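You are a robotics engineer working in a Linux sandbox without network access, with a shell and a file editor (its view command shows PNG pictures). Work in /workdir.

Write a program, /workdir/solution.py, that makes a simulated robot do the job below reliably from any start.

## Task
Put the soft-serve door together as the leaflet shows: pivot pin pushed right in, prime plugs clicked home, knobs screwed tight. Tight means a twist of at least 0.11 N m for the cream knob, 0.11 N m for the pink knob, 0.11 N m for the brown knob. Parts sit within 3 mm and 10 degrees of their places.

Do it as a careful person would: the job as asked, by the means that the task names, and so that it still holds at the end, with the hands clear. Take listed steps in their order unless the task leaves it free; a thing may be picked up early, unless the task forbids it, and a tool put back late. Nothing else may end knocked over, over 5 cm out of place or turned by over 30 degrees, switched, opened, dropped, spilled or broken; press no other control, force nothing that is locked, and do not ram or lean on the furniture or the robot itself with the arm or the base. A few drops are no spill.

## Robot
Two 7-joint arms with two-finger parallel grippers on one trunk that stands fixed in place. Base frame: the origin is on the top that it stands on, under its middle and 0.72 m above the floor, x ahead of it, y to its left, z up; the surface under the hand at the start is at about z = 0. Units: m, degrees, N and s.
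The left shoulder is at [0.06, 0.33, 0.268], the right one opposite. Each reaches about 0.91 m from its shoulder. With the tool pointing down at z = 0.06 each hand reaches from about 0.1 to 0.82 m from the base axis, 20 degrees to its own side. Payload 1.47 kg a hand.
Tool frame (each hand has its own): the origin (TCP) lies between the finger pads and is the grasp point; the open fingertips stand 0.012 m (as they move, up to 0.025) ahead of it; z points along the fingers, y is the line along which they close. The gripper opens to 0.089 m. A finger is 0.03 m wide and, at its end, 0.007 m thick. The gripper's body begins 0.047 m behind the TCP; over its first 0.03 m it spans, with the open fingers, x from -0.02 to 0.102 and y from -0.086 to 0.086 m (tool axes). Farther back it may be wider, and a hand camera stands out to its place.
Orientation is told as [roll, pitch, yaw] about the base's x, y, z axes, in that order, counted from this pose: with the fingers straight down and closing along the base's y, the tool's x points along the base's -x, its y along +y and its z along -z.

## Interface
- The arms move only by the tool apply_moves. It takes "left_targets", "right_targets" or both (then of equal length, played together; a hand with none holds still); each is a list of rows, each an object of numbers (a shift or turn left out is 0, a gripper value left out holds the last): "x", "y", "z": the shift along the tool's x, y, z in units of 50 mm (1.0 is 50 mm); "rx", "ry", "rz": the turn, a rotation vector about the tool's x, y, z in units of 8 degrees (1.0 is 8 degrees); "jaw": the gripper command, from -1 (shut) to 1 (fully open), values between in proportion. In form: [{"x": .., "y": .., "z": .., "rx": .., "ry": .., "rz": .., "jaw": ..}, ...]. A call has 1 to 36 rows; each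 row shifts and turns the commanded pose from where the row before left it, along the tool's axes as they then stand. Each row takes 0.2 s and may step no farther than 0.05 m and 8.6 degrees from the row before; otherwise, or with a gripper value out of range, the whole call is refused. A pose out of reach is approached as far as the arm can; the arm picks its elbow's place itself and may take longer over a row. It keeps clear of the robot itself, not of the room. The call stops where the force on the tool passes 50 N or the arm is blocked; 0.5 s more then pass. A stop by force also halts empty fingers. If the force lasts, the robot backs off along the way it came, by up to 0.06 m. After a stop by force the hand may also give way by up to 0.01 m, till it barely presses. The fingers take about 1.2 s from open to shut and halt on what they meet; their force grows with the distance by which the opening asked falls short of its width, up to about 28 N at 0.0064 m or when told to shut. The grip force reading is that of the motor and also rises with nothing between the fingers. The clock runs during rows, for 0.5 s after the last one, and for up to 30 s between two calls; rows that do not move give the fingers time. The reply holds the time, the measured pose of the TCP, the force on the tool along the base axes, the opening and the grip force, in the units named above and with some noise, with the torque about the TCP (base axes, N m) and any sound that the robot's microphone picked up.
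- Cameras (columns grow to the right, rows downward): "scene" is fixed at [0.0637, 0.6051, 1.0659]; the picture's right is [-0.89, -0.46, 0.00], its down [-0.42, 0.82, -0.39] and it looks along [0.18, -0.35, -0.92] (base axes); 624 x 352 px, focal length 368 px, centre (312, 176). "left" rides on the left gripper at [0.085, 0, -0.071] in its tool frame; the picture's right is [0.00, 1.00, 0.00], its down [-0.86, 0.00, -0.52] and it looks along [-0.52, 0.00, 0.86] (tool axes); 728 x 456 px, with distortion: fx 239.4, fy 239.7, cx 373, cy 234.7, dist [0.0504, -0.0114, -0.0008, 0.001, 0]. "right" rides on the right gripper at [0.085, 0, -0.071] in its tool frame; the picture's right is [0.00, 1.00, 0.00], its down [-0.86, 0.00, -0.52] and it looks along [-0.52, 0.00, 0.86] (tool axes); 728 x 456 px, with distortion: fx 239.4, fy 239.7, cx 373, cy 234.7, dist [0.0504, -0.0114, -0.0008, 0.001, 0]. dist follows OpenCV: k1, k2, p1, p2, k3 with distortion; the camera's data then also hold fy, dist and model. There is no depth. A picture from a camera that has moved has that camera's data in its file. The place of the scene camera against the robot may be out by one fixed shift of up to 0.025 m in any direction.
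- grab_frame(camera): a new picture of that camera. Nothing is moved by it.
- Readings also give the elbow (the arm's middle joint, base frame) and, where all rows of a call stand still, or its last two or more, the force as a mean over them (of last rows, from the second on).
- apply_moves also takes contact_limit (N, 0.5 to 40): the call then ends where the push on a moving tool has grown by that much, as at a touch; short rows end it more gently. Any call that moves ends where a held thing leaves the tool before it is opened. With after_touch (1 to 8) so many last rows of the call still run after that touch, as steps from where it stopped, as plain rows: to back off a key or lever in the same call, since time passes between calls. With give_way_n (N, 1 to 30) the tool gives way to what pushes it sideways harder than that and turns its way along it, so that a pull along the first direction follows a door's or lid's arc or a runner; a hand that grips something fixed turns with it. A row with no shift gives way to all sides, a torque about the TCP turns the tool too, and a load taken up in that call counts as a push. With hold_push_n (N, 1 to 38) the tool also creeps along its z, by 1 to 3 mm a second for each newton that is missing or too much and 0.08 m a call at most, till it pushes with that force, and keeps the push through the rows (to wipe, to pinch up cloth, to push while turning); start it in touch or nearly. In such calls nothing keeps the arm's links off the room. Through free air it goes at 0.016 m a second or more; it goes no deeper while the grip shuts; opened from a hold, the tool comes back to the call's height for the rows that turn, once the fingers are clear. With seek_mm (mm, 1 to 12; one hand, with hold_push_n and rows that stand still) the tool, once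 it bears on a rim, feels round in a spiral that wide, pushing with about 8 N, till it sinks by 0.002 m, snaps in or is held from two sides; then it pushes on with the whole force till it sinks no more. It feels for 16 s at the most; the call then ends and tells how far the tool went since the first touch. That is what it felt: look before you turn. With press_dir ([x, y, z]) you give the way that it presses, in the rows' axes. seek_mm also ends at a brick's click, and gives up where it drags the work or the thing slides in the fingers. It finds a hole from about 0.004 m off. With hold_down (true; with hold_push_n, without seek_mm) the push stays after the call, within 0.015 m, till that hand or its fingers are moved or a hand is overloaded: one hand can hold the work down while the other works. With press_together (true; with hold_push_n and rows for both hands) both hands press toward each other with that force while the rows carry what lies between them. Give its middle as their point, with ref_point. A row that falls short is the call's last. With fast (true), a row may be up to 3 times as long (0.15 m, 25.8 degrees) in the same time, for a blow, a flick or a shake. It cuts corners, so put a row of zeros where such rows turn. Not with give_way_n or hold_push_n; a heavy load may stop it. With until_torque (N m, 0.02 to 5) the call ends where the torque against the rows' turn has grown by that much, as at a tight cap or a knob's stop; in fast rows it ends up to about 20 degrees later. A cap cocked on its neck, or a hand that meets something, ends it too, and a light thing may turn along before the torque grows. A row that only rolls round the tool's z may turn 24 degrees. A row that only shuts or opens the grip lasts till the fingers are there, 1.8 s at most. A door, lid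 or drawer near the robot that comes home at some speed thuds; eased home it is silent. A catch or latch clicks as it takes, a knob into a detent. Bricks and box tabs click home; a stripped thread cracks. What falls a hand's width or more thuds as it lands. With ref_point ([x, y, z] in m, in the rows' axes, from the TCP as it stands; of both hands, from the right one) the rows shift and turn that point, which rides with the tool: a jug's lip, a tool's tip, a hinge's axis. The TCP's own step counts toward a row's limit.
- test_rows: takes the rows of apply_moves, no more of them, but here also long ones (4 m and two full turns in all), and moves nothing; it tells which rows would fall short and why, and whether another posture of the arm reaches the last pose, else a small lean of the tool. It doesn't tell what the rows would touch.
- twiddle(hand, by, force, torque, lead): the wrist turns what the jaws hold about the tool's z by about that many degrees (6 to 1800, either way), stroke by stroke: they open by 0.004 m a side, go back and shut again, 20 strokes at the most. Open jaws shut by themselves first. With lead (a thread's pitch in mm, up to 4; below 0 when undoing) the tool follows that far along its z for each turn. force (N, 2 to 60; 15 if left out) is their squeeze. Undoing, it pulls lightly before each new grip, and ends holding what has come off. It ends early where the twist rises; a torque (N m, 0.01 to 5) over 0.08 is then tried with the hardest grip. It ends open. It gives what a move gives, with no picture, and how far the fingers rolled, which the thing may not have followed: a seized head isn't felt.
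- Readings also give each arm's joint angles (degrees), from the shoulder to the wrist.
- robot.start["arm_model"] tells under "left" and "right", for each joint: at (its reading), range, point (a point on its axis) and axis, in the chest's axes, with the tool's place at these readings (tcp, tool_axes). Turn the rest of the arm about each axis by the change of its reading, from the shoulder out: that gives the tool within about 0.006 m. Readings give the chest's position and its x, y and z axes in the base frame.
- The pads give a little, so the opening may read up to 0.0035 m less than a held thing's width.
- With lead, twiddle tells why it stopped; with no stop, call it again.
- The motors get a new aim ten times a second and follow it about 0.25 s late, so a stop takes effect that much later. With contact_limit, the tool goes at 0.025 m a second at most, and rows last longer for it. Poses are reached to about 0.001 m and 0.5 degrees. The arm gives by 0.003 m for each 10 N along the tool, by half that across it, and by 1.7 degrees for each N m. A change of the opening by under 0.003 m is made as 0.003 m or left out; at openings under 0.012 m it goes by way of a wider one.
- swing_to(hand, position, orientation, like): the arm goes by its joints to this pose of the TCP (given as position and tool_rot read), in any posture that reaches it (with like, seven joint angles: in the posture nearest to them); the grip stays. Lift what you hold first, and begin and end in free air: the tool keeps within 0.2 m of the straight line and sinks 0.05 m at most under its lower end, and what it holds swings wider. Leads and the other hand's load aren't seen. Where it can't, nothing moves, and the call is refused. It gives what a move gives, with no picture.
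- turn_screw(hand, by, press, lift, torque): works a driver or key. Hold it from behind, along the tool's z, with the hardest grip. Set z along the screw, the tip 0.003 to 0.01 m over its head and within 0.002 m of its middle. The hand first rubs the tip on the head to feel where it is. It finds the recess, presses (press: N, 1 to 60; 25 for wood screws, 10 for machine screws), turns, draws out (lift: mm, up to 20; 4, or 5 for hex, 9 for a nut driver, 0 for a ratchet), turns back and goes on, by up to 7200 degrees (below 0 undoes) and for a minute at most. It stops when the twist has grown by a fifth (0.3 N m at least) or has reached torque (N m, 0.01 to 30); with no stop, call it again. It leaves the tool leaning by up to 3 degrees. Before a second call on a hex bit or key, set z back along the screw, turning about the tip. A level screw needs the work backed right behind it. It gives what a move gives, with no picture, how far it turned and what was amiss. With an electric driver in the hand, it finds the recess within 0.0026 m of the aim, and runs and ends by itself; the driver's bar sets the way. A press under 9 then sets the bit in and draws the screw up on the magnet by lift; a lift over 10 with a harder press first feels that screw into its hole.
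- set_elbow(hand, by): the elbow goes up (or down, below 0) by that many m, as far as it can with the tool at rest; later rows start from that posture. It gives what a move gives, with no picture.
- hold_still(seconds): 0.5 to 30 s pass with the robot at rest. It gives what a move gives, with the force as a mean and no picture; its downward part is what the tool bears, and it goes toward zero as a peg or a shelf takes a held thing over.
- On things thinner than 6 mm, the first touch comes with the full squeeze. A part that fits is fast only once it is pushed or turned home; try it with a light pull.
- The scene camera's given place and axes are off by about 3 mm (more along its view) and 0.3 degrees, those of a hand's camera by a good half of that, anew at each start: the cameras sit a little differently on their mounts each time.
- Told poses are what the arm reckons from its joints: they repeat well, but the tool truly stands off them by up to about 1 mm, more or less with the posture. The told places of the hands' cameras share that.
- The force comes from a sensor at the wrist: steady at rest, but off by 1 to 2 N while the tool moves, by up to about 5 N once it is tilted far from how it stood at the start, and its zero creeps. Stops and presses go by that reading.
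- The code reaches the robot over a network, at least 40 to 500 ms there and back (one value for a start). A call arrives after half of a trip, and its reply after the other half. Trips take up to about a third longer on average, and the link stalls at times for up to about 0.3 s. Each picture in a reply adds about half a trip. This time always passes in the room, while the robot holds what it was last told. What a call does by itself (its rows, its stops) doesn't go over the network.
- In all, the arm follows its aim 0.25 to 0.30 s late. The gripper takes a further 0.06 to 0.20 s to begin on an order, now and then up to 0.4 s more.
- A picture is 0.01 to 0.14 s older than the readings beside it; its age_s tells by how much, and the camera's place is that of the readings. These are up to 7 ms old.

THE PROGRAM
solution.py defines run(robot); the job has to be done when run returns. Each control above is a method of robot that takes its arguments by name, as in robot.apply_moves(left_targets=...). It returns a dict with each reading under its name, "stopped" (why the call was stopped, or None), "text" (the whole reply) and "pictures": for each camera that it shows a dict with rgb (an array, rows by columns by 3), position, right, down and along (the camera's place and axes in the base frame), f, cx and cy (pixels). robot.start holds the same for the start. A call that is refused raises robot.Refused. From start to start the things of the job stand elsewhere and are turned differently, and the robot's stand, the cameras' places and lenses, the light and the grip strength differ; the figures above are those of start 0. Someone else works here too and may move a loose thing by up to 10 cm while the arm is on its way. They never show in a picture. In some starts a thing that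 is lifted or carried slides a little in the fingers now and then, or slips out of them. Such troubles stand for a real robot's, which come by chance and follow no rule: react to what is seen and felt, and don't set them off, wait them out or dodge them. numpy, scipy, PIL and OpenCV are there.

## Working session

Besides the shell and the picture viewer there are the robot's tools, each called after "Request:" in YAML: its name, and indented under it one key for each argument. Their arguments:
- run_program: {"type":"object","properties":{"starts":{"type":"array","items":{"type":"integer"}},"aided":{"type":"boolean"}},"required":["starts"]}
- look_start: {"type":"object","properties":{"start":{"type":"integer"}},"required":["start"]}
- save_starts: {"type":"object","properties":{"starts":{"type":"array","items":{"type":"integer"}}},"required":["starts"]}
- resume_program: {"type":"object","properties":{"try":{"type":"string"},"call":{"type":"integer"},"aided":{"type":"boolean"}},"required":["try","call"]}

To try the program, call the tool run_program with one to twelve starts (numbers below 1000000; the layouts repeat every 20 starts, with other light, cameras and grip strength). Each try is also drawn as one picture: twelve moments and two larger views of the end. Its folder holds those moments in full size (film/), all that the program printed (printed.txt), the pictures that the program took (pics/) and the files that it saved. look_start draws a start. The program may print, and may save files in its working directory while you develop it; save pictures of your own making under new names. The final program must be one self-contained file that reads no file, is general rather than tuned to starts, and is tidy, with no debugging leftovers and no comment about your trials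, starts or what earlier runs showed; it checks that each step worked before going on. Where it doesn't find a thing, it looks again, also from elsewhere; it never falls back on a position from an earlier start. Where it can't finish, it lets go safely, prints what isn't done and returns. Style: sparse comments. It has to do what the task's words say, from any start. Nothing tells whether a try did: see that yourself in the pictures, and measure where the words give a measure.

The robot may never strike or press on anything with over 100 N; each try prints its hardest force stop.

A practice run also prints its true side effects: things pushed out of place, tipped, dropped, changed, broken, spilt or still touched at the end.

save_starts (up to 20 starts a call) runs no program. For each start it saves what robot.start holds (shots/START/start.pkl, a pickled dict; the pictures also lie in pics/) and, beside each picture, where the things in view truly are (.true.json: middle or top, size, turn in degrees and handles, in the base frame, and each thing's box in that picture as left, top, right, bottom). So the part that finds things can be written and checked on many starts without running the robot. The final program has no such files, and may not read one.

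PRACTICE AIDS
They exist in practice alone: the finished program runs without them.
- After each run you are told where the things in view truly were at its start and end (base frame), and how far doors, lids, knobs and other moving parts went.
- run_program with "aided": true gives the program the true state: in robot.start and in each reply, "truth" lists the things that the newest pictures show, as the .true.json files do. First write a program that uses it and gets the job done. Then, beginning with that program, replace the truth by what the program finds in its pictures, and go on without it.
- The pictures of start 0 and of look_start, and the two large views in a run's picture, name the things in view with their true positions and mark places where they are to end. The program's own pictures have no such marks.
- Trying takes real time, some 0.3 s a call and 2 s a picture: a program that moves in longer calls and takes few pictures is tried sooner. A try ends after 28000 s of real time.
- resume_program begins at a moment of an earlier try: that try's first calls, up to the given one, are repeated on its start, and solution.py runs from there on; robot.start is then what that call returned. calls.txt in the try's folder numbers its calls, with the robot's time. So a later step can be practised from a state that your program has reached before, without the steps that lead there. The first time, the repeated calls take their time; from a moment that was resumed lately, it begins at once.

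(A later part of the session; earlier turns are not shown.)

```bash
cd /workdir; cat dev/hand.py dev/search.py dev/models.py dev/e27.py dev/debug.py
```

```text
class Trouble(Exception):
    """A step did not go as planned."""


class Lost(Trouble):
    """A part is not where it should be."""


class Stuck(Trouble):
    """The part in the fingers does not go in."""


class Hand:
    """One arm with its gripper and camera."""

    def __init__(self, robot, side):
        self.robot, self.side = robot, side
        model = robot.start['arm_model'][side]
        chest = np.array(robot.start['chest position'])
        self.zero, self.limits = np.array(model['at']), np.array(model['range'])
        self.pivots = np.array(model['point']) + chest
        self.axes = np.array(model['axis']) / np.linalg.norm(model['axis'], axis=1)[:, None]
        self.rest = pose(np.array(model['tcp']) + chest)
        self.rest[:3, :3] = np.array(model['tool_axes']).T
        self.base = self.pivots[0, :2]
        self.trim = np.eye(4)
        self.note(robot.start)
        self.aim = self.pose

    def note(self, reply):
        self.pose = pose(reply[self.side + '_position'])
        self.pose[:3, :3] = Rotation.from_euler('xyz', reply[self.side + '_tool_rot'], degrees=True).as_matrix() @ DOWN[:3, :3]
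        self.opening, self.squeeze = reply[self.side + '_opening'] / MM, reply[self.side + '_grip_force']
        self.stopped, self.text = reply.get('stopped'), reply.get('text', '')
        self.slipped = 'left the tool' in (self.stopped or '')
        note(self, reply)  # dev
        if self.slipped:
            self.aim = self.pose
            if self.squeeze < 0.6 or self.opening < 1:
                raise Lost('it slipped out of the fingers')

    def holds(self, width):
        return self.squeeze > 0.6 and abs(self.opening - width) < 2.5

    def chain(self, joints):
        T, points, axes = np.eye(4), [], []
        for p, a, angle in zip(self.pivots, self.axes, joints - self.zero):
            points.append(carry(T, p))
            axes.append(T[:3, :3] @ a)
            T = T @ pose(p, a * angle) @ pose(-p)
        return T @ self.rest, np.array(points), np.array(axes)

    def posture(self, goal):
        """Joint angles that reach the goal with the elbow upright."""
        out = goal[:2, 3] - self.base
        q = np.array([np.degrees(np.arctan2(out[1], out[0])) * self.axes[0, 2], -10, 0, 110, 0, 80, 0.0])
        q[6] = apart(self.chain(q)[0], goal)[3:] @ (self.rest[:3, :3].T @ self.axes[6])
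        free = [0, 1, 3, 4, 5, 6]
        for _ in range(60):
            T, points, axes = self.chain(q)
            miss = np.r_[goal[:3, 3] - T[:3, 3], 0.3 * T[:3, :3] @ np.radians(apart(T, goal)[3:])]
            if np.linalg.norm(miss) < 2e-4:
                break
            J = np.vstack([np.cross(axes, T[:3, 3] - points).T, 0.3 * axes.T])[:, free]
            step = np.degrees(np.linalg.solve(J.T @ J + 1e-4 * np.eye(6), J.T @ miss))
            q[free] += step * min(1, 15 / np.abs(step).max())
        q[6] = (q[6] + 180) % 360 - 180
        return q

    def reaches(self, goal):
        q = self.posture(goal)
        margin = np.array([5, 5, 5, 2.5, 5, 5, 9])
        camera = carry(goal, (0.1, 0, -0.06))[:2]
        return (np.all((q > self.limits[:, 0] + margin) & (q < self.limits[:, 1] - margin))
                and np.abs(apart(self.chain(q)[0], goal)).max() < 1 and np.linalg.norm(camera - self.base) > 0.17)

    def forearm(self, goal):
        """Points along the middle of the forearm and the wrist when the tool is at the goal."""
        elbow, wrist, _, flange = self.chain(self.posture(goal))[1][3:]
        return np.r_[np.linspace(elbow, wrist, 12), np.linspace(wrist, flange, 5)]

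    def swing(self, goal):
        angles = Rotation.from_matrix((goal @ DOWN)[:3, :3]).as_euler('xyz', degrees=True)
        try:
            self.note(self.robot.swing_to(hand=self.side, position=goal[:3, 3].tolist(), orientation=angles.tolist(),
                                          like=self.posture(goal).tolist()))
        except self.robot.Refused:
            log('REFUSED', brief(goal))  # dev
            return False
        self.aim = self.pose if self.stopped else goal
        return self.swing(goal) if self.slipped else not self.stopped

    def rows(self, goal, step=45):
        way = apart(self.aim, goal)
        n = min(36, int(max(np.linalg.norm(way[:3]) / step, np.linalg.norm(way[3:]) / 8)) + 1)
        poses = [self.aim @ nudge(way * i / n) for i in range(n + 1)]
        return [dict(zip(('x', 'y', 'z', 'rx', 'ry', 'rz'), (apart(a, b) / (50, 50, 50, 8, 8, 8)).tolist()))
                for a, b in zip(poses, poses[1:])]

    def play(self, rows, **options):
        self.note(self.robot.apply_moves(**{self.side + '_targets': rows}, **options))

    def can_move(self, goal):
        return 'fall short' not in self.robot.test_rows(**{self.side + '_targets': self.rows(goal)})['text']

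    def move(self, goal, step=45, **options):
        """Goes in a straight line, by step mm a row at most; tells whether it got there."""
        start, way = self.aim, apart(self.aim, goal)
        self.play(self.rows(goal, step), **options)
        if self.slipped:
            return self.move(goal, step, **options)
        if not self.stopped and 'out of reach' not in self.text:
            self.aim = goal
            return True
        if "row's line" in self.text:
            self.aim = start @ nudge(way * (apart(start, self.pose)[:3] @ way[:3]) / max(way[:3] @ way[:3], 1e-6))
        else:
            self.aim = self.pose
        return False

    def seek(self, direction, push):
        """Feels round for the opening while pushing along a direction of the base frame."""
        self.play([{}] * 3, hold_push_n=push, seek_mm=3, press_dir=(self.aim[:3, :3].T @ direction).tolist())
        self.aim = self.pose

    def lean_on(self, force):
        """Pushes along the tool for a moment, giving way to the sides."""
        self.play([{}] * 6, hold_push_n=force, give_way_n=3)
        self.aim = self.pose

    def rise(self):
        if height(self.aim) < CRUISE - 5:
            self.move(lifted_to(self.aim, CRUISE))

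    def travel(self, goal):
        """Goes up, across and down to the goal; tells whether it got there."""
        self.rise()
        if not self.swing(lifted_to(goal, max(CRUISE, height(goal)))):
            return False
        return height(goal) >= CRUISE or (self.can_move(goal) and self.move(goal))

    def jaws(self, width):
        self.play([{'jaw': float(np.clip(width / 44.4 - 1, -1, 1))}])
        if self.slipped:
            self.jaws(width)
        elif self.stopped:
            self.aim = self.pose

    def look(self):
        reply = self.robot.grab_frame(camera=self.side)
        seen(self, reply)  # dev
        return View(reply['pictures'][self.side], self.pose[:3, 3], self.opening, self.trim)


def novelty(before, now):
    """For each pixel, how surely it shows something that the earlier picture from the same spot doesn't."""
    h, w = now.rgb.shape[:2]
    rays = now.rays(np.stack(np.meshgrid(np.arange(w), np.arange(h)), -1))
    ground = now.eye[:3, 3] + rays * (0.05 - now.eye[2, 3]) / np.minimum(rays[:, 2:], -0.1)
    old, near = before.sample(before.project(ground).reshape(h, w, 2)), np.ones((3, 3))
    change = np.maximum(cv2.erode(old, near) - now.rgb, now.rgb - cv2.dilate(old, near)).max(2) / (old.mean(2) + 0.15)
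    return cv2.dilate(np.clip((change - 0.04) / 0.08, 0, 1) * (1 - greenness(now.rgb)), near)


def unmasked(view, parts):
    """A mask of the picture that is 0 where these parts show."""
    free = np.ones(view.rgb.shape[:2], np.uint8)
    for shape, T in parts:
        uv = view.project(carry(T, shape.edges(carry(inv(T), view.eye[:3, 3]))[0]))
        cv2.fillConvexPoly(free, cv2.convexHull(np.int32(uv.round())), 0)
    return cv2.erode(free, np.ones((3, 3)))


def newcomers(views, news, bodies, moved, middle):
    """Clouds of points that look new from all sides and aren't where parts were moved from or to, the largest first."""
    points = np.mgrid[-30:660:5, -600:600:5, 3:170:6].reshape(3, -1).T * MM + (0, middle, 0)
    signs = []
    for view, new in zip(views, news):
        uv = view.project(points)
        free = cv2.erode(unmasked(view, moved), np.ones((3, 3)))
        signs.append(np.where(view.inside(uv) * view.sample(uv, free), view.sample(uv, new), np.nan))
    keep = np.nansum(signs, 0) > 1.4
    points, signs = points[keep], np.array(signs)[:, keep]
    signs[[view.covered(points, bodies) for view in views]] = np.nan
    keep = np.nansum(signs, 0) - 2 * np.nansum(1 - signs, 0) > 1.2
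    for shape, T in moved:
        keep &= shape.gaps(carry(inv(T), points)) > 7
    points, clouds = points[keep], []
    while len(points) > 5 and len(clouds) < 8:
        distance = np.linalg.norm(points[:, None] - points[::len(points) // 300 + 1], axis=2)
        near = distance[:, (distance < 0.03).sum(0).argmax()] < 0.06
        clouds.append(points[near])
        points = points[~near]
    return clouds


def clues(view, new, parts, weight=1):
    """Maps of how much each pixel speaks for an edge of the lost part, by direction, from blunt to sharp."""
    edges = weight * unmasked(view, parts) * (directions(view.rgb, new, 0.5) + 0.3 * new - 0.4)
    return [np.array([cv2.GaussianBlur(cv2.dilate(np.float32(e), np.ones((k, k))), (0, 0), blur) for e in edges], np.float16)
            for k, blur in ((5, 2), (3, 1.2), (1, 0.7))]


def rate(views, maps, shape, turns, places):
    """How much of the shape's edges the maps bear out, for many poses at once."""
    step = (len(shape.marks) + 2 * len(shape.flanks)) // 48 + 1
    marks, flanks = shape.marks[::step], shape.flanks[::step]
    axis = turns[:, None, :, 2]
    centres = places[:, None] + axis * flanks[:, 3:4] * MM
    fixed = places[:, None] + marks[:, :3] @ turns.transpose(0, 2, 1) * MM
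    tangents = np.concatenate([marks[:, 3:] @ turns.transpose(0, 2, 1), axis.repeat(2 * len(flanks), 1)], 1)
    score = np.minimum(np.concatenate([fixed, centres], 1)[..., 2].min(1) / MM + 1, 0) / 15
    for view, directed in zip(views, maps):
        side = np.cross(axis, places[:, None] - view.eye[:3, 3])
        side = side / np.linalg.norm(side, axis=2, keepdims=True) * flanks[:, 2:3] * MM
        local = carry(inv(view.eye), np.concatenate([fixed, centres + side, centres - side], 1)).astype(np.float32)
        along = (tangents @ view.eye[:3, :3]).astype(np.float32)
        du, dv = np.moveaxis(along[..., :2] - local[..., :2] * along[..., 2:] / local[..., 2:], -1, 0)
        u, v = np.moveaxis(np.rint(view.pixels(local)).astype(int), -1, 0)
        k = np.rint(np.arctan2(-dv, du) * 8 / np.pi).astype(int) % 8
        hits = directed[k, v.clip(0, directed.shape[1] - 1), u.clip(0, directed.shape[2] - 1)] * np.minimum(np.hypot(du, dv), 1)
        score = score + np.maximum(hits.mean(1), -0.05)
    return score


def scatter(cloud, length, rng, count=20000):
    """Random poses, most of them lying, of a part that reaches into the cloud."""
    angles = np.c_[rng.uniform(0, 360, count), rng.normal(90, 20, count), rng.uniform(0, 360, count)]
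    angles[::6, 1] = np.degrees(np.arccos(rng.uniform(-1, 1, len(angles[::6]))))
    turns = Rotation.from_euler('ZYZ', angles, degrees=True).as_matrix()
    return turns, rng.choice(cloud, count) - turns[:, :, 2] * rng.uniform(0, length * MM, (count, 1))


def variants(T, length, rng, count=8000):
    """Random poses close to T, rolled about the part's axis and turned end for end."""
    angles = np.c_[rng.uniform(0, 360, count), rng.normal(0, 6, count) + rng.choice((0, 180), count), rng.uniform(0, 360, count)]
    turns = T[:3, :3] @ Rotation.from_euler('ZYZ', angles, degrees=True).as_matrix()
    middles = rng.normal(0, 3 * MM, (count, 3)) + carry(T, Z * length / 2 * MM)
    return turns, middles - turns[:, :, 2] * length / 2 * MM


def best_pose(views, maps, shape, length, poses, rng):
    """Improves the likeliest of many poses by ever smaller random steps. Gives the best one's score, and that pose."""
    turns, places = map(np.concatenate, zip(*poses))
    blunt = [m[0] for m in maps]
    scores = np.concatenate([rate(views, blunt, shape, turns[i:i + 5000], places[i:i + 5000]) for i in range(0, len(turns), 5000)])
    for keep, mm, level in ((300, 6, 0), (200, 4, 0), (150, 4, 1), (100, 3, 1), (80, 2, 1), (60, 2, 2), (40, 1, 2), (30, 1, 2)):
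        best = np.argsort(-scores)[:keep]
        twist = rng.normal(0, mm / (length / 2 + 15), (keep, 24, 3)) * (1, 1, 3)
        shift = rng.normal(0, 0.7 * mm * MM, (keep, 24, 3))
        twist[:, 0] = shift[:, 0] = 0
        tried = turns[best, None] @ Rotation.from_rotvec(twist.reshape(-1, 3)).as_matrix().reshape(keep, -1, 3, 3)
        spots = places[best, None] + shift + (turns[best, None] - tried)[..., 2] * length / 2 * MM
        rated = rate(views, [m[level] for m in maps], shape, tried.reshape(-1, 3, 3), spots.reshape(-1, 3)).reshape(keep, -1)
        won = np.arange(keep), rated.argmax(1)
        turns, places, scores = tried[won], spots[won], rated[won]
    i = scores.argmax()
    return scores[i], np.r_[np.c_[turns[i], places[i]], [[0, 0, 0, 1]]]


def door_shape():
    s = Shape(4).frame(-21.4, 21.7, -120, 120, 125).solid(-21.4, 21.7, -120, 120, 65, 125)
    for y in (-55, 0, 55):
        s.ring((0, y, 125), 17.6)
    for side in (-1, 1):
        s.ring((2, side * 102, 124.6), 5.05)
        s.box(-46.3, -21.3, side * 8.8, side * 46.2, 138, 158.3).box(-46.3, -21.3, side * 63.8, side * 78, 138, 158.3)
        s.box(35.7, 49.8, side * 24, side * 86, 119, 134).frame(40.9, 44.5, side * 29.6, side * 80.2, 134)
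        s.solid(36, 45, side * 124, side * 151, 0, 107)
    return s.solid(-46, -22.3, -78, 78, 112, 138).solid(26, 36, -140, 140, 20, 124).solid(-30, 56, -152, 152, 0, 4)


def seal_rack_shape():
    s = Shape(4).box(-30, 30, -85, 85, 3, 11)
    for y in (-55, 0, 55):
        s.box(-23.5, 23.5, y - 4, y + 4, 11, 19)
    return s


def lever_rack_shape():
    s = Shape(4).box(-70, 140, -90, 90, 3, 15).box(-65, -45, -80, 80, 15, 35)
    s.drums += [(70, y, 2.5, 15, 23) for y in (-55, 0, 55)]
    return s.solid(113, 137, 58, 66, 15, 38).solid(113, 137, -44, -36.5, 15, 38)


def valve_shape():
    s = Shape(2.5).lathe((9, 2), (9, 53), (12.4, 55), (12.4, 65.5), (12.4, 82)).ring((0, 0, 82), 12.4)
    s.drums.pop()
    for side in (-1, 1):
        y = side * 4.05
        s.loop((-11.7, y, 65.5), (11.7, y, 65.5), (11.7, y, 82), (-11.7, y, 82))
        s.solid(-9, 9, y, side * 8, 65.5, 82).solid(-5, 5, y, side * 11.5, 65.5, 82)
    s.marks = s.marks[np.abs(s.marks[:, 1]) > 4]
    for z in (2, 10.6, 12.6, 44.5, 46.5):
        s.ring((0, 0, z), 9)
    return s.ring((0, 0, 55), 12.4)


def leaflet_zone():
    s = Shape()
    for z in range(0, 270, 30):
        s.solid(0.59 * z - 96, 96, -210, 210, z, z + 30)
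    return s


DOOR = door_shape()
MAST = Shape().lathe((45, 0), (45, 1000))
LEAFLET = Shape(6).frame(-96, 96, -210, 210, 3).loop((-96, -210, 3), (57, -210, 261), (57, 210, 261), (-96, 210, 3))
LEAFLET_ZONE = leaflet_zone()
SEAL_RACK = seal_rack_shape()
VALVE_RACK = Shape(4).box(-75, 85, -85, 85, 3, 41.6)
LEVER_RACK = lever_rack_shape()
SEAL = Shape(3).ring((0, 0, 2), 17).ring((0, 0, 2), 12.4)
SEAL.drums += [(14.7 * np.cos(a), 14.7 * np.sin(a), 1.5, 1, 3) for a in np.arange(0, 6.2, np.pi / 8)]
LINER = (Shape(3).lathe((6.3, 0), (10.2, 15), (11.9, 15), (11.9, 81), (17, 81), (17, 90))
         .ring((0, 0, 90), 17).ring((0, 0, 81), 17).ring((0, 0, 90), 9.3).ring((0, 0, 15), 11.9))
VALVE = valve_shape()
LEVER = (Shape(2).box(-9, 9, -8, 8, 0, 21, foot=True).box(9, 40, -3, 3, 12, 19.5, foot=True)
         .lathe((5.5, 21), (5.5, 60.5), (2.7, 60.5), (2.7, 71)).ring((0, 0, 60.5), 5.4)
         .ring((0, 8, 10.2), 3.1, X, Z).ring((0, -8, 10.2), 3.1, X, Z))
PIN = Shape(3).lathe((2.8, 0), (2.8, 154.5), (8.7, 154.5), (8.7, 173.5)).ring((0, 0, 155.3), 8.7).ring((0, 0, 174), 7.8)
CARD = Shape(3).box(-1.5, 1.5, -25, 25, 0, 60, foot=True)
PLUG = Shape(2).lathe((4.8, 1), (4.8, 22.6), (9, 22.6), (9, 39)).ring((0, 0, 40), 7.8).ring((0, 0, 22.6), 9).ring((0, 0, 1), 4.8)
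KNOB = Shape(2.5).lathe((9, 0), (9, 12), (11.2, 21), (12.6, 29), (12.6, 41), (10.8, 45), (7.2, 47.5)).ring((0, 0, 0), 9)


_take = Job.take
CHANCE = dict(seal=.05, liner=.15, valve=.2, lever=.5, pin=.7, card=.7, plug=.3, knob=.35)
_done = set()
def _bad(job, part, T):
    grip = _take(job, part, T)
    if part not in _done:
        _done.add(part)
        rng = np.random.default_rng(int(abs(T[0, 3]) * 1e8))
        if rng.uniform() < CHANCE[part.sort]:
            drop(job, part, grip, part.seat, rng); job.robot.hold_still(seconds=1)
            raise Lost('dropped on purpose')
    return grip
Job.take = _bad
import builtins, pickle, sys
np.set_printoptions(precision=1, suppress=True, linewidth=200)
_log = open('log.txt', 'w'); REC = []; STATE = dict(clock=0, truth=None)
def log(*a):
    builtins.print(f"{STATE['clock']:.0f}", *a, file=_log); _log.flush()
def brief(T):
    return np.r_[T[:3, 3] / MM, Rotation.from_matrix((T @ DOWN)[:3, :3]).as_euler('xyz', degrees=True)]
def flat(T): return np.r_[T[:3, 3] / MM, heading(T)]
def note(h, reply):
    STATE['clock'] = reply['clock']
    extra = [l for l in h.text.split('\n') if not l.startswith(('left_', 'right_', 'clock', 'chest', 'left joints', 'right joints', 'stops so far', 'head pan'))]
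    f = sys._getframe(2); names = []
    while f and len(names) < 3: names.append(f.f_code.co_name); f = f.f_back
    log('   ', '<'.join(n for n in names if n != 'play'), brief(h.pose), 'w', round(h.opening, 1), reply[h.side + '_grip_force'], 'F', reply[h.side + '_force'], 'q', np.round(reply[h.side + '_joint angles']).astype(int), ' | '.join(extra).replace('the force on the tool changed by as much as was asked; the commanded pose now lies on the row\'s line, as far along as the tool got', 'CONTACT')[:300])
def seen(h, reply):
    STATE['truth'] = reply.get('truth')
    REC.append(dict(side=h.side, tcp=h.pose[:3, 3].copy(), opening=h.opening, trim=h.trim.copy(), truth=reply.get('truth'), clock=STATE['clock'], tag=None))
    log('    picture', len(REC) - 1)
def tag(name, **k):
    REC[-1].update(tag=name, **k); pickle.dump(REC, open('rec.pkl', 'wb'))
def truth(word, near):
    c = [t for t in STATE['truth'] or [] if word in t['name']]
    if not c: return None
    t = min(c, key=lambda t: np.linalg.norm(np.array(t['centre']) - near))
    return np.array(t['centre']) * 1000, t['yaw'], t['tilt']
def skip(job, n):
    for part in job.todo[:n]:
        del part.rack.parts[part]; job.door.parts[part] = part.seat
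def drop(job, part, grip, seat, rng):
    hand = job.hand
    a = lifted_to(hand.aim, CRUISE); b = lifted_to(job.door.frame @ seat @ grip, CRUISE)
    mode = rng.uniform(); jaw = (part.kind.spread + 6) / 44.4 - 1
    if mode < 0.7:
        hand.move(raised(hand.aim, rng.uniform(50, 220))); rows = hand.rows(a)
    elif mode < 1:
        hand.rise(); u = rng.uniform(0, 0.4)
        pa, pb = complex(*(a[:2, 3] - hand.base)), complex(*(b[:2, 3] - hand.base))
        def along(u):
            p = pa * (pb / pa) ** u
            T = a @ nudge(apart(a, b) * u); T[:2, 3] = hand.base + (p.real, p.imag); return T
        hand.swing(along(u)); rows = hand.rows(along(u + 0.3), 30)
    else:
        hand.travel(at(20, rng.uniform(-15, 15)) @ b); rows = hand.rows(raised(hand.aim, -20), 10)
    rows[0]['jaw'] = jaw
    hand.play(rows); hand.aim = hand.pose
    log('DROP', round(mode, 2))
def state(job):
    return dict(frames={s.name: s.frame for s in (job.door, *job.racks)}, where={p.name: (s.name, T) for s in (job.door, *job.racks) for p, T in s.parts.items()})
def inject(job, rng, which=lambda part: True):
    take, done = job.take, set()
    def bad(part, T):
        hand = job.hand
        if part in done or not which(part) or part.sort == 'seal': return take(part, T)
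        done.add(part); grip = inv(T) @ hand.pose; pinch = hand.aim @ at(z=13); s = rng.choice((-1, 1))
        if part.sort == 'pin':
            d = rng.uniform(0, 4), rng.uniform(2, 7) * rng.choice((-1, 1, 1)), rng.choice((0, 0, rng.uniform(-5, 14)))
            goal = pinch @ at(d[2], 0, -d[0]) @ pose(turn=d[1] * Y) @ inv(pinch) @ hand.aim
        elif part.sort in ('lever', 'valve') and rng.uniform() < 0.6:
            d = s * rng.uniform(4, 10); goal = T @ at(yaw=d) @ inv(T) @ hand.aim
        else:
            d = rng.uniform(0.2, 1) * dict(liner=4, valve=9, lever=18, card=22, plug=9, knob=12)[part.sort]
            goal = raised(hand.aim, d)
        log('NOTE inject', np.round(d, 1))
        hand.move(goal, contact_limit=4)
        take(part, T); job.held = part, grip
        return grip
    job.take = bad
```

```bash
cd /workdir; cat dev/vision.py
```

```text
MM = 0.001
X, Y, Z = np.eye(3)


def pose(p=(0, 0, 0), turn=(0, 0, 0)):
    """A 4 x 4 pose from a place (m) and a rotation vector (degrees)."""
    T = np.eye(4)
    T[:3, :3] = Rotation.from_rotvec(np.radians(turn)).as_matrix()
    T[:3, 3] = p
    return T


def at(x=0.0, y=0.0, z=0.0, yaw=0.0):
    """A level pose from millimetres and degrees."""
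    return pose(np.array([x, y, z]) * MM, (0, 0, yaw))


def nudge(v):
    """A small pose change: three shifts (mm) and three turns (degrees)."""
    return pose(np.asarray(v[:3]) * MM, v[3:])


def inv(T):
    out = np.eye(4)
    out[:3, :3] = T[:3, :3].T
    out[:3, 3] = -T[:3, :3].T @ T[:3, 3]
    return out


def carry(T, points):
    return np.asarray(points) @ T[:3, :3].T + T[:3, 3]


def apart(A, B):
    """B as seen from A: shifts in mm, turns in degrees."""
    D = inv(A) @ B
    return np.r_[D[:3, 3] / MM, np.degrees(Rotation.from_matrix(D[:3, :3]).as_rotvec())]


def heading(T):
    return np.degrees(np.arctan2(T[1, 0], T[0, 0]))


def slant(T):
    """The angle (degrees) between a pose's z axis and the upright."""
    return np.degrees(np.arccos(np.clip(T[2, 2], -1, 1)))


def height(T):
    return T[2, 3] / MM


def raised(T, mm):
    return at(z=mm) @ T


def lifted_to(T, z):
    return raised(T, z - height(T))


DOWN = pose(turn=(0, 180, 0))
CRUISE = 330
MOUNT = at(85, 0, -71) @ pose(turn=(0, -31.2, 0)) @ at(yaw=90)


class Shape:
    """Edges to match in pictures, and the solids that hide edges. Given in mm."""

    def __init__(self, spacing=3.0):
        self.spacing = spacing
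        self.marks = np.zeros((0, 6))
        self.flanks = np.zeros((0, 5))
        self.boxes = []
        self.drums = []

    def line(self, a, b):
        a, b = np.array(a, float), np.array(b, float)
        n = max(1, int(np.linalg.norm(b - a) / self.spacing))
        points = a + np.outer((np.arange(n) + 1) / (n + 1), b - a)
        self.marks = np.r_[self.marks, np.c_[points, np.tile((b - a) / np.linalg.norm(b - a), (n, 1))]]
        return self

    def loop(self, *corners):
        for a, b in zip(corners, corners[1:] + corners[:1]):
            self.line(a, b)
        return self

    def frame(self, x0, x1, y0, y1, z):
        return self.loop((x0, y0, z), (x1, y0, z), (x1, y1, z), (x0, y1, z))

    def ring(self, centre, r, u=X, v=Y):
        a = np.linspace(0, 2 * np.pi, max(16, 4 * int(2 * r / self.spacing)), endpoint=False)[:, None]
        self.marks = np.r_[self.marks, np.c_[centre + r * (np.cos(a) * u + np.sin(a) * v), np.cos(a) * v - np.sin(a) * u]]
        return self

    def solid(self, x0, x1, y0, y1, z0, z1):
        self.boxes.append(np.sort([[x0, y0, z0], [x1, y1, z1]], axis=0))
        return self

    def box(self, x0, x1, y0, y1, z0, z1, foot=False):
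        for x in (x0, x1):
            for y in (y0, y1):
                self.line((x, y, z0), (x, y, z1))
        for z in (z0, z1) if foot else (z1,):
            self.frame(x0, x1, y0, y1, z)
        return self.solid(x0, x1, y0, y1, z0, z1)

    def lathe(self, *profile, x=0.0, y=0.0):
        """A body of revolution about z, from (radius, height) pairs going upward."""
        for (r0, z0), (r1, z1) in zip(profile, profile[1:]):
            if z1 > z0:
                n = max(1, int(1.5 * np.hypot(r1 - r0, z1 - z0) / self.spacing))
                t = (np.arange(n) + 0.5) / n
                rows = [(x, y, r0 + s * (r1 - r0), z0 + s * (z1 - z0), (r1 - r0) / (z1 - z0)) for s in t]
                self.flanks = np.r_[self.flanks, rows]
                self.drums.append((x, y, min(r0, r1), z0, z1))
        return self

    def edges(self, eye):
        """Edge points and tangents (m) for an eye in the shape's frame, and which of them can show."""
        x, y, r, z, k = self.flanks.T
        ex, ey, ez = eye / MM
        c = (r + k * (ez - z)) / np.hypot(ex - x, ey - y)
        out, real = [self.marks], [np.ones(len(self.marks), bool)]
        for side in (-1, 1):
            a = np.arctan2(ey - y, ex - x) + side * np.arccos(np.clip(c, -1, 1))
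            out.append(np.c_[x + r * np.cos(a), y + r * np.sin(a), z, k * np.cos(a), k * np.sin(a), np.ones(len(z))])
            real.append(np.abs(c) < 0.98)
        out = np.vstack(out)
        return out[:, :3] * MM, out[:, 3:], np.concatenate(real)

    def outline(self):
        """Points (m) all round the shape."""
        x, y, r, z, _ = self.flanks.T
        return np.vstack([self.marks[:, :3]] + [np.c_[x + r * np.cos(a), y + r * np.sin(a), z] for a in np.arange(0, 6.2, np.pi / 6)]) * MM

    def hides(self, eye, points, grow=-0.25):
        """Which points lie behind this shape's solids, made larger by grow (mm)."""
        o = eye / MM
        d = points / MM - o
        d[np.abs(d) < 1e-9] = 1e-9
        hidden = np.zeros(len(points), bool)
        for lo, hi in self.boxes:
            a, b = (lo - grow - o) / d, (hi + grow - o) / d
            near, far = np.minimum(a, b).max(1), np.maximum(a, b).min(1)
            hidden |= (near < far) & (near < 1) & (far > 0)
        dd = d[:, 0] ** 2 + d[:, 1] ** 2
        for x, y, r, z0, z1 in self.drums:
            mid = -(d[:, :2] @ (o[:2] - (x, y))) / dd
            gap = mid ** 2 - (np.sum((o[:2] - (x, y)) ** 2) - (r + grow) ** 2) / dd
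            half = np.sqrt(np.maximum(gap, 0))
            a, b = (z0 - grow - o[2]) / d[:, 2], (z1 + grow - o[2]) / d[:, 2]
            near, far = np.maximum(mid - half, np.minimum(a, b)), np.minimum(mid + half, np.maximum(a, b))
            hidden |= (gap > 0) & (near < far) & (near < 1) & (far > 0)
        return hidden

    def gaps(self, points, upright=False):
        """How far (mm) each point stays from the solids. The room under upright ones can't be reached and counts as solid."""
        p, gaps, below = points / MM, [np.full(len(points), 99.0)], 999 * upright
        for lo, hi in self.boxes:
            gaps.append(np.sqrt(np.square(p - p.clip(lo - below * Z, hi)) @ (1, 1, 1)))
        for x, y, r, z0, z1 in self.drums:
            across, along = np.hypot(p[:, 0] - x, p[:, 1] - y) - r, np.maximum(z0 - below - p[:, 2], p[:, 2] - z1)
            gaps.append(np.hypot(np.maximum(across, 0), np.maximum(along, 0)))
        return np.min(gaps, 0)


def reach_of_tips(opening):
    """How far the fingertips stand ahead of the TCP (mm) at this opening (mm)."""
    return 12 + np.sqrt(55 ** 2 - (opening / 2 - 8.9) ** 2) - 42.04


def hand_shape(opening):
    half, tip = opening / 2, reach_of_tips(opening)
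    shape = Shape().solid(-30, 30, -90, 90, -90, -49)
    for s in (-1, 1):
        shape.solid(-16, 16, s * (half + 0.2), s * (half + 9), tip - 45, tip)
        shape.solid(-14, 14, s * (half + 1), s * (half + 14), tip - 60, tip - 17)
        shape.solid(-20, 20, s * (half + 1), s * 90, -75, tip - 43)
    return shape


@lru_cache
def hand_outline(opening):
    """Points (m) on the hand's underside: those of the fingers, and those of the rest."""
    half, tip = opening / 2, reach_of_tips(opening)
    fingers = Shape()
    body = Shape(5).frame(-26, 30, -53, 53, -46).frame(-34, 34, -54, 54, -80).frame(-58, -34, -18, 18, -82).frame(72, 112, -20, 20, -66)
    for z in (-130, -180, -230):
        body.ring((0, 0, z), 48)
    for s in (-1, 1):
        fingers.frame(-15.5, 15.5, s * half, s * (half + 7.5), tip).frame(-15.5, 15.5, s * half, s * (half + 13), tip - 12)
        fingers.frame(-16, 16, s * half, s * (half + 17), tip - 45)
        for x in (-7, 7):
            body.line((x, s * (half + 17), tip - 45), (x, s * (56 + 0.45 * opening), -36 - 0.25 * opening))
    return fingers.marks[:, :3] * MM, body.marks[:, :3] * MM


class View:
    """One picture of a hand camera, with the hand's state when it was taken."""

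    def __init__(self, pic, tcp, opening, trim):
        self.rgb = cv2.GaussianBlur(pic['rgb'].astype(np.float32) / 255, (0, 0), 0.6)
        u, _, vt = np.linalg.svd(np.c_[pic['right'], pic['down'], pic['along']])
        self.tool = pose(tcp)
        self.tool[:3, :3] = u @ vt @ MOUNT[:3, :3].T
        self.eye = self.tool @ MOUNT @ trim
        self.hand = hand_shape(opening), self.tool
        self.focal = np.array([pic['f'], pic.get('fy', pic['f'])])
        self.centre = np.array([pic['cx'], pic['cy']])
        self.dist = np.array(pic.get('dist', np.zeros(5)), float)

    def pixels(self, local):
        """Pixels of points given in the camera's frame."""
        k1, k2, p1, p2, k3 = self.dist
        x, y = np.clip(local[..., :2] / np.maximum(local[..., 2:], 1e-3), -1.9, 1.9).T
        r2 = x * x + y * y
        s = 1 + r2 * (k1 + r2 * (k2 + r2 * k3))
        bent = np.array([x * s + 2 * p1 * x * y + p2 * (r2 + 2 * x * x), y * s + p1 * (r2 + 2 * y * y) + 2 * p2 * x * y])
        return bent.T * self.focal + self.centre

    def project(self, points):
        return self.pixels(carry(inv(self.eye), points))

    def inside(self, uv, margin=6):
        h, w = self.rgb.shape[:2]
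        return (uv[..., 0] > margin) & (uv[..., 0] < w - margin) & (uv[..., 1] > margin) & (uv[..., 1] < h - margin)

    def sample(self, uv, image=None):
        image = self.rgb if image is None else image
        flat = uv.reshape(-1, 2).astype(np.float32)
        pad = np.r_[flat, np.zeros((-len(flat) % 512, 2), np.float32)].reshape(-1, 512, 2)
        out = cv2.remap(image, pad, None, cv2.INTER_LINEAR, borderMode=cv2.BORDER_REPLICATE)
        return out.reshape((-1,) + image.shape[2:])[:len(flat)].reshape(uv.shape[:-1] + image.shape[2:])

    def contrast(self, uv, normal, offsets):
        """Edge strength across each point's normal, at each offset (px)."""
        tangent = normal[:, ::-1] * (1, -1)
        s = np.r_[offsets[0] - 0.5, offsets, offsets[-1] + 0.5]
        grid = uv[:, None, None] + s[:, None, None] * normal[:, None, None] + np.array([[-1.5], [0], [1.5]]) * tangent[:, None, None]
        colour = self.sample(grid).mean(2)
        step = colour[:, 2:] - colour[:, :-2]
        grey = step.mean(2)
        tint = np.linalg.norm(step - grey[..., None], axis=2)
        return np.hypot(grey, 1.5 * tint) / (colour[:, 1:-1].mean(2) + 0.25)

    def rays(self, uv):
        K = np.array([[self.focal[0], 0, self.centre[0]], [0, self.focal[1], self.centre[1]], [0, 0, 1]])
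        flat = cv2.undistortPoints(np.reshape(uv, (-1, 1, 2)).astype(float), K, self.dist)[:, 0]
        return np.c_[flat, np.ones(len(flat))] @ self.eye[:3, :3].T

    def covered(self, points, bodies):
        hidden = np.zeros(len(points), bool)
        for shape, T in bodies + [self.hand]:
            hidden |= shape.hides(carry(inv(T), self.eye[:3, 3]), carry(inv(T), points))
        return hidden

    def clear_pixels(self):
        """A mask of the picture that is 1 where the hand is not in the way."""
        h, w = self.rgb.shape[:2]
        uv = np.stack(np.meshgrid(np.arange(2, w, 4), np.arange(2, h, 4)), -1)
        free = ~self.covered(self.eye[:3, 3] + self.rays(uv), []).reshape(uv.shape[:2])
        return cv2.resize(cv2.erode(free.astype(np.uint8), np.ones((3, 3))), (w, h)).astype(np.float32)

    def edges(self, bodies, others):
        """The bodies' edge points that show here, with their pixels and normals."""
        points, tangents = [], []
        for shape, T in bodies:
            p, t, real = shape.edges(carry(inv(T), self.eye[:3, 3]))
            points.append(carry(T, p[real]))
            tangents.append(t[real] @ T[:3, :3].T)
        points, tangents = np.vstack(points), np.vstack(tangents)
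        uv = self.project(points)
        normal = (self.project(points + tangents * 1e-4) - uv)[:, ::-1] * (1, -1)
        length = np.linalg.norm(normal, axis=1)
        keep = self.inside(uv) & (length > 0.02) & (carry(inv(self.eye), points)[:, 2] > 0.03)
        keep &= ~self.covered(points, bodies + others)
        return points[keep], uv[keep], normal[keep] / length[keep, None]

    def nearest_edges(self, uv, normal, reach):
        """For each point, the offset (px) of the likeliest edge within reach, and its strength from 0 to 1."""
        s = np.arange(-reach - 0.5, reach + 0.51, 0.5)
        g = self.contrast(uv, normal, s)
        peaks = (g[:, 1:-1] >= g[:, :-2]) & (g[:, 1:-1] > g[:, 2:])
        merit = peaks * np.sqrt(g[:, 1:-1]) * np.exp(-0.5 * (s[1:-1] / (0.6 * reach)) ** 2)
        k, i = merit.argmax(1) + 1, np.arange(len(uv))
        a, b, c = g[i, k - 1], g[i, k], g[i, k + 1]
        found = peaks.any(1)
        return found * (s[k] + 0.25 * (a - c) / np.minimum(a - 2 * b + c, -1e-9)), found * np.clip((b - 0.03) / 0.08, 0, 1)

    def hits(self, uv, normal):
        """For each point, how surely an edge runs through it, from 0 to 1."""
        if not len(uv):
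            return np.zeros(0)
        offset, strength = self.nearest_edges(uv, normal, 2)
        return np.minimum(2 * strength, 1) / (1 + (offset / 1.1) ** 4)


def placed(members, frame):
    return [(shape, frame @ T) for shape, T in members]


def clearance(points, bodies):
    return min(shape.gaps(carry(inv(T), points)).min() for shape, T in bodies)


def support(views, bodies, others=()):
    """The share of the bodies' visible edges that the pictures confirm, and how many points that rests on."""
    hits = [hit for view in views for hit in view.hits(*view.edges(bodies, list(others))[1:])]
    return (np.mean(hits) if hits else 0.0), len(hits)


def held_support(views, shape, T):
    """The share of a held shape's edges that show in all views."""
    _, uv, normal = views[0].edges([(shape, T)], [])
    return np.min([view.hits(uv, normal) for view in views], 0).sum() / (len(uv) + 5)


def scan(views, shape, moved, values, others=()):
    """How well the shape shows at the pose moved(value), for each value, going by the edges that shift with it.

    An edge has to show at the same pixels in all views, as those of a held thing do while the background changes.
    """
    view, scores = views[0], []
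    for value in values:
        T = moved(value)
        points, uv, normal = view.edges([(shape, T)], list(others))
        shift = view.project(carry(moved(value + 1) @ inv(T), points)) - uv
        weight = np.clip(np.abs((shift * normal).sum(1)) / 0.4, 0, 1) ** 2
        scores.append(np.min([v.hits(uv, normal) for v in views], 0) @ weight / (weight.sum() + 1))
    return np.array(scores)


def fit(views, members, frame, sigma, others=(), reaches=(6, 4, 3, 2, 1.5), trim_sigma=(1e-6,) * 6):
    """Moves the frame till its members' edges lie on those in the pictures.

    sigma is how far it may be off, as for nudge. With trim_sigma the camera's seat on its mount is found too.
    """
    start, trim = frame, np.eye(4)
    prior = 1 / np.square(np.r_[sigma, trim_sigma])
    steps = [nudge(0.01 * e) for e in np.eye(6)]
    for reach in reaches:
        rows = [np.zeros((0, 14))]
        for view in views:
            points, uv, normal = view.edges(placed(members, frame), list(others))
            if len(uv):
                own, seen = carry(inv(frame), points), carry(inv(view.eye), points)
                moved = [view.project(carry(frame @ D, own)) for D in steps] + [view.pixels(carry(inv(D), seen)) for D in steps]
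                rows.append(np.c_[(((np.array(moved) - uv) * normal).sum(2) / 0.01).T, np.transpose(view.nearest_edges(uv, normal, reach))])
        rows = np.vstack(rows)
        J, offset, strength = rows[:, :12], rows[:, 12], rows[:, 13]
        step, drift = np.zeros(12), np.r_[apart(start, frame), apart(np.eye(4), trim)]
        for _ in range(8):
            weight = strength / (1 + ((offset - J @ step) / (0.25 * reach)) ** 2)
            step = np.linalg.solve(J.T @ (J * weight[:, None]) + np.diag(prior), J.T @ (weight * offset) - prior * drift)
        frame, trim = frame @ nudge(step[:6]), trim @ nudge(step[6:])
        for view in views:
            view.eye = view.eye @ nudge(step[6:])
    return frame, trim


def greenness(rgb):
    r, g, b = np.moveaxis(rgb, -1, 0)
    return np.clip(((g - np.maximum(r, b)) / (g + 0.04) - 0.06) / 0.1, 0, 1)


def redness(rgb):
    r, g, b = np.moveaxis(rgb, -1, 0)
    return np.clip(((r - np.maximum(g, b)) / (r + 0.04) - 0.2) / 0.15, 0, 1)


def directions(image, weight=1, blur=0.8):
    """An image's edges, as a map for each of eight directions across them, counted from its first axis."""
    dx, dy = np.gradient(image / (cv2.blur(image.mean(2), (5, 5))[..., None] + 0.25), axis=(0, 1))
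    tensor = (dx * dx - dy * dy).sum(2) + 2j * (dx * dy).sum(2)
    strength = weight * np.minimum(np.sqrt(np.abs(tensor)) / 0.07, 1)
    return np.array([cv2.GaussianBlur(np.float32(strength * np.cos(np.angle(tensor) - k * np.pi / 4)), (0, 0), blur) for k in range(8)])


def plan_edges(views, grid, z):
    """The pictures' edges laid on the plane at height z: a map for each of eight directions, and one of greenness."""
    maps, green, count = 0, 0, 0
    points = np.c_[grid.reshape(-1, 2), np.full(grid[..., 0].size, z * MM)]
    for view in views:
        uv = view.project(points).reshape(grid.shape)
        ahead = (carry(inv(view.eye), points)[:, 2] > 0.03).reshape(grid.shape[:2])
        seen = view.inside(uv) * ahead * view.sample(uv, view.clear_pixels())
        top = view.sample(uv)
        maps = maps + seen * directions(top)
        green, count = green + seen * greenness(top), count + seen
    return (maps / np.maximum(count, 1)).astype(np.float32), (green / np.maximum(count, 1)).astype(np.float32)


def locate(views, members, middle, span, yaws, plate=None, cell=2 * MM):
    """The level poses within span of middle at which the members' upper edges match best.

    plate is a green face (x0, x1, y0, y1, z) that has to show there too.
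    """
    marks = np.vstack([np.c_[carry(T, s.marks[:, :3] * MM), s.marks[:, 3:] @ T[:3, :3].T] for s, T in members])
    marks = marks[np.abs(marks[:, 5]) < 0.01]
    marks = marks[::len(marks) // 500 + 1]
    pad = int(np.linalg.norm(marks[:, :2], axis=1).max() / cell) + 2
    nx, ny = (np.array(span) / cell).astype(int)
    grid = middle + cell * np.moveaxis(np.mgrid[-nx - pad:nx + pad + 1, -ny - pad:ny + pad + 1], 0, -1)
    levels = np.round(marks[:, 2] / MM / 2) * 2
    maps = {z: plan_edges(views, grid, z)[0] for z in np.unique(levels)}
    green = plan_edges(views, grid, plate[4])[1] if plate else None

    def window(image, point):
        i, j = np.round(point[:2] / cell).astype(int) + pad
        return image[i:i + 2 * nx + 1, j:j + 2 * ny + 1]

    found = []
    for yaw in yaws:
        turn = at(yaw=yaw)
        across = np.round((np.degrees(np.arctan2(marks[:, 4], marks[:, 3])) + yaw + 90) / 22.5).astype(int) % 8
        score = sum(window(maps[z][k], p) for z, k, p in zip(levels, across, carry(turn, marks[:, :3]))) / len(marks)
        if plate:
            spots = [(x * MM, y * MM, 0) for x in np.linspace(*plate[:2], 9)[1::2] for y in np.linspace(*plate[2:4], 13)[1::2]]
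            score *= np.minimum(sum(window(green, p) for p in carry(turn, spots)) / len(spots) / 0.5, 1)
        i, j = np.unravel_index(score.argmax(), score.shape)
        found.append((score[i, j], pose((*grid[i + pad, j + pad], 0)) @ turn))
    return sorted(found, key=lambda f: -f[0])[:3]
```

```bash
cd /workdir; cat tmp/c17.py tmp/c18.py tmp/c11.py tmp/c12.py tmp/off2.py; cat ex.sh rs.sh; ls runs | tail -30
```

```text
exec(open('/workdir/tmp/c16.py').read().split("if __name__=='__main__' and sys.argv[0].endswith('c16.py')")[0])
from scipy.spatial import cKDTree
out=[]
for run in sys.argv[2:]:
    run=run.split('/')[-1]; R_,S=overs(run); B={k:view(r) for k,r in S[0].items()}; cache={}
    for g in groups(run):
        r=g[-1]
        if r.get('share',0)<.4 or r.get('found') is None: continue
        T=r['found']; job=job_of(r['state']); part=job.named[r['part']]; res=Rescue(job,part); V=[view(x) for x in g]
        TR=[t for x in g for t in x['truth'] or []]; c=carry(T,(15.5*MM*(part.sort=='lever'),0,res.length/2*MM)); t=truth(part.sort,c)
        e=np.linalg.norm(t[0]-c*1000) if t else 999
        bodies=job.bodies(); pts=carry(T,res.shape.outline())
        buried=np.mean(np.min([s.gaps(carry(inv(Bd),pts+Z*.002)) for s,Bd in bodies],0)==0)
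        H=[];K=[]
        for v in V:
            _,uv,n=v.edges([(res.shape,T)],bodies)
            if not len(uv): continue
            _,ku,kn=v.edges(bodies,[(res.shape,T)]); h=v.hits(uv,n)
            d=np.abs(((uv[:,None]-ku)*kn).sum(2)); near=(d<2)&(np.linalg.norm(uv[:,None]-ku,axis=2)<7)&(np.abs(n@kn.T)>.95)
            H+=list(h);K+=list(near.any(1))
        H,K=np.array(H),np.array(K)
        s=min((s for s in S[1:] if any(x.get('lost')==r['part'] for x in s.values())),key=lambda s:abs(list(s.values())[-1]['clock']+60-r['clock']),default=None)
        nov=n_=-1
        if s and abs(list(s.values())[-1]['clock']+60-r['clock'])<130:
            if id(s) not in cache: cache={id(s):[(v,novelty(B[k],v)*res.tint(v)) for k,x in s.items() if k in B for v in [view(x)]]}
            moved=[(p.kind.shape,job.door.frame@Tp) for p,Tp in job.door.parts.items()]+[(p.kind.shape,p.rack.frame@p.slot) for p in job.todo if p not in p.rack.parts]
            vals=[]
            for v,nw in cache[id(s)]:
                _,uv,_=v.edges([(res.shape,T)],bodies)
                if len(uv): vals+=list(v.sample(uv,nw)[v.sample(uv,unmasked(v,moved))>0])
            nov,n_=np.sum(vals)/(len(vals)+20),len(vals)
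        out.append((run[-6:],r['part'],round(e),r['share'],buried,slant(T),K.mean(),np.where(K,.3,H).mean()/H.mean()*r['share'],nov,n_,len(V)))
pickle.dump(out,open(sys.argv[1],'wb'))
import pickle,numpy as np
o=pickle.load(open('/workdir/tmp/s1.pkl','rb'))+pickle.load(open('/workdir/tmp/s2.pkl','rb'))
f=lambda x:f"{x[1].split()[-1][:3]} s{x[3]:.2f} b{x[4]:.2f} t{x[5]:.0f} k{x[7]:.2f} n{x[8]:.2f}"
T=[x for x in o if x[2]<=4]; F=[x for x in o if x[2]>4 and not(x[2]>300 and x[3]>.7 and 'card' not in x[1])and not('plug' in x[1] and '48' in x[0] and x[3]>.6)]
print(len(T),len(F)); print('TRUE low',' | '.join(f(x) for x in sorted(T,key=lambda x:x[7])[:14])); print('TRUE buried',' | '.join(f(x) for x in sorted((x for x in T if abs(x[5]-90)<55),key=lambda x:-x[4])[:5]))
print('TRUE nov',' | '.join(f(x) for x in sorted((x for x in T if x[8]>=0),key=lambda x:x[8])[:10]))
print('FALSE',' | '.join(f(x)+f' e{x[2]}' for x in sorted(F,key=lambda x:-x[3])[:45]))
exec(open('/workdir/tmp/off2.py').read())
def case(run,name,k=0):
    rec=[r for r in load(run) if r.get('share',0)>.5 and r.get('part')==name]
    r=rec[k]; job=job_of(r['state']); part=job.named[name]; res=Rescue(job,part); return job,part,res,res.resting(r['found'])
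if __name__=='__main__' and len(sys.argv)<2:
    job,part,res,T=case('049_start42','chocolate card')
    for g,k in islice(res.plans(T),1):
        print(LAST[-1]); 
        for dz in (0,-1,-2,-3): print([brief(p@inv(T)@raised(T@g,dz)) for p in res.places('lie',inv(T)@raised(T@g,dz),k,3)][:1])
    job,part,res,T=case('049_start51','vanilla card',-1); print(brief(T@DOWN),T[:3,2])
    G=[(g,k) for g,k in res.grips(T) if res.can_set_up(g,k) and res.room_for(T,g,k)>2.5]
    for g,k in G[:8]: print(k.width,brief(T@g),job.hand.reaches(T@g),job.hand.posture(T@g).round(),len(list(res.places('home',g,k,4.5))))
exec(open('/workdir/tmp/off2.py').read())
def tag(*a,**k): pass
def truth(word, near):
    c=[t for t in TR or [] if word in t['name']]
    if not c: return None
    t=min(c,key=lambda t:np.linalg.norm(np.array(t['centre'])-near)); return np.array(t['centre'])*1000,t['yaw'],t['tilt']
def groups(run):
    out=[];cur=[]
    for r in load(run):
        if r['tag']=='close' and 'guess' in r:
            if cur and (not np.allclose(cur[0]['guess'],r['guess'])): out.append(cur); cur=[]
            cur.append(r)
            if 'share' in r: out.append(cur); cur=[]
    return out
if __name__=='__main__' and sys.argv[0].endswith('c12.py'):
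  for run in sys.argv[1:]:
    seen=set()
    for g in groups(run):
        r=g[-1]; name=r['part']
        if name in seen or r.get('share',1)>.5: seen.add(name); continue
        seen.add(name)
        job=job_of(r['state']); part=job.named[name]; res=Rescue(job,part); V=[view(x) for x in g]; TR=[t for x in g for t in x['truth'] or []]
        res.close_ups=lambda T:V
        slot=r['guess']; t=time.time()
        T=res.examine(slot,0.61)
        print(run,name,len(V),[x for x in LAST if x[0]=='CONFIRM'][-1][1:],round(time.time()-t),flush=True)
import pickle,sys,time,json,glob
exec(open('/workdir/tmp/d.py').read())
exec(''.join(open(f'/workdir/dev/{f}.py').read() for f in ('hand','job')))
np.set_printoptions(precision=1,suppress=True,linewidth=200)
LAST=[]
def log(*a): LAST.append(a)
def note(*a): pass
def brief(T): return np.r_[T[:3, 3] / MM, Rotation.from_matrix((T @ DOWN)[:3, :3]).as_euler('xyz', degrees=True)]
class R: pass
def job_of(st):
    r=R(); r.start=pickle.load(open('/workdir/shots/0/start.pkl','rb'))
    job=Job(r); stands={s.name:s for s in (job.door,*job.racks)}
    for n,T in st['frames'].items(): stands[n].frame=T; stands[n].parts={}
    job.named={p.name:p for p in job.todo}
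    for n,(s,T) in st['where'].items(): stands[s].parts[job.named[n]]=T
    left=job.door.frame[1,3]>0
    job.hand,job.spare=[Hand(r,x) for x in (('left','right') if left else ('right','left'))]
    job.leaflet=LEAFLET_ZONE,job.door.frame@at(300)
    return job
#!/bin/bash
# only parts with something unusual
for d in /workdir/runs/$1_*; do echo "# ${d##*_} snaps $(grep -c 'heard.*snap' $d/log.txt) tight $(grep -c ' TIGHT' $d/log.txt) thuds $(grep -c 'thud' $d/log.txt) $(grep -o 'so far: [0-9]* N' $d/log.txt | tail -1) $(head -1 $d/printed.txt 2>/dev/null | tr '\n' ' ')"; W=9000 /workdir/sm.sh ${d##*/} | grep -E 'NOTE|TROUBLE|stuck|GAUGE|TOUCH|CONFIRM|SLIDE' | sed -E 's/GRIP[^|]*\|//g; s/REFUSED[^|]*/R/g; s/CONFIRM/C/g; s/GUESSES ([-0-9.]*)[^|]*/G\1/g; s/PLAN/P/g; s/HELD (stuck|low)[^|]*\|//g; s/\|\|/|/g; s/(R\|)+/R|/g; s/NOTE dropped on purpose\|//g; s/NOTE //g; s/(C 0\.[0-9]+) -?[0-9]+ -?[0-9]+ (-?[0-9]+ [0-9]+) e /\1 \2 e/g; s/(P [a-z]+ [0-9.]+ [0-9]+) -?[0-9]+ -?[0-9]+ [0-9]+ (-?[0-9]+ -?[0-9]+) -?[0-9]+ [-0-9.]+ [-0-9.]+ ?\|/\1 \2|/g; s/(P [a-z]+) [0-9]+ -?[0-9]+ [0-9]+ (-?[0-9]+ -?[0-9]+) -?[0-9]+\.?\|/\1> \2|/g; s/the fingers met[^|]*\|//g; s/(\|(H|L|S|SEEK|YAW|RED|PUSHED|TIGHT) [^|]*)+\|?$/ ok/; s/\|H [^|]*//g; s/PRESSED[^|]*\|//g' | cut -c1-${W:-400}; done
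#!/bin/bash
for d in /workdir/runs/$1_*; do echo "# ${d##*_}"; W=9000 /workdir/sm.sh ${d##*/} | sed -E 's/GRIP[^|]*\|//g; s/REFUSED[^|]*/R/g; s/CONFIRM/C/g; s/GUESSES ([-0-9.]*)[^|]*/G\1/g; s/PLAN/P/g; s/HELD (stuck|low)[^|]*\|//g; s/\|\|/|/g; s/TROUBLE it/!!/; s/(R\|)+/R|/g; s/NOTE the fingers met[^|]*\|//g; s/NOTE //g; s/(C 0\.[0-9]+) -?[0-9]+ -?[0-9]+ (-?[0-9]+ [0-9]+) e /\1 \2 e/g; s/(P [a-z]+ [0-9.]+ [0-9]+) -?[0-9]+ -?[0-9]+ [0-9]+ (-?[0-9]+ -?[0-9]+) -?[0-9]+ [-0-9.]+ [-0-9.]+ ?\|/\1 \2|/g; s/(P [a-z]+) [0-9]+ -?[0-9]+ [0-9]+ (-?[0-9]+ -?[0-9]+) -?[0-9]+\.?\|/\1> \2|/g' | grep . | cut -c1-${W:-520}; grep -h Error $d/log.txt; done
047_start60
047_start65
047_start68
047_start74
048_start41
048_start42
048_start45
048_start49
049_start42
049_start43
049_start48
049_start51
050_start102
050_start112
050_start121
050_start122
050_start14
050_start48
051_start14
051_start21
051_start43
051_start45
051_start48
051_start51
052_start14
052_start21
052_start30
052_start43
052_start45
052_start48
```

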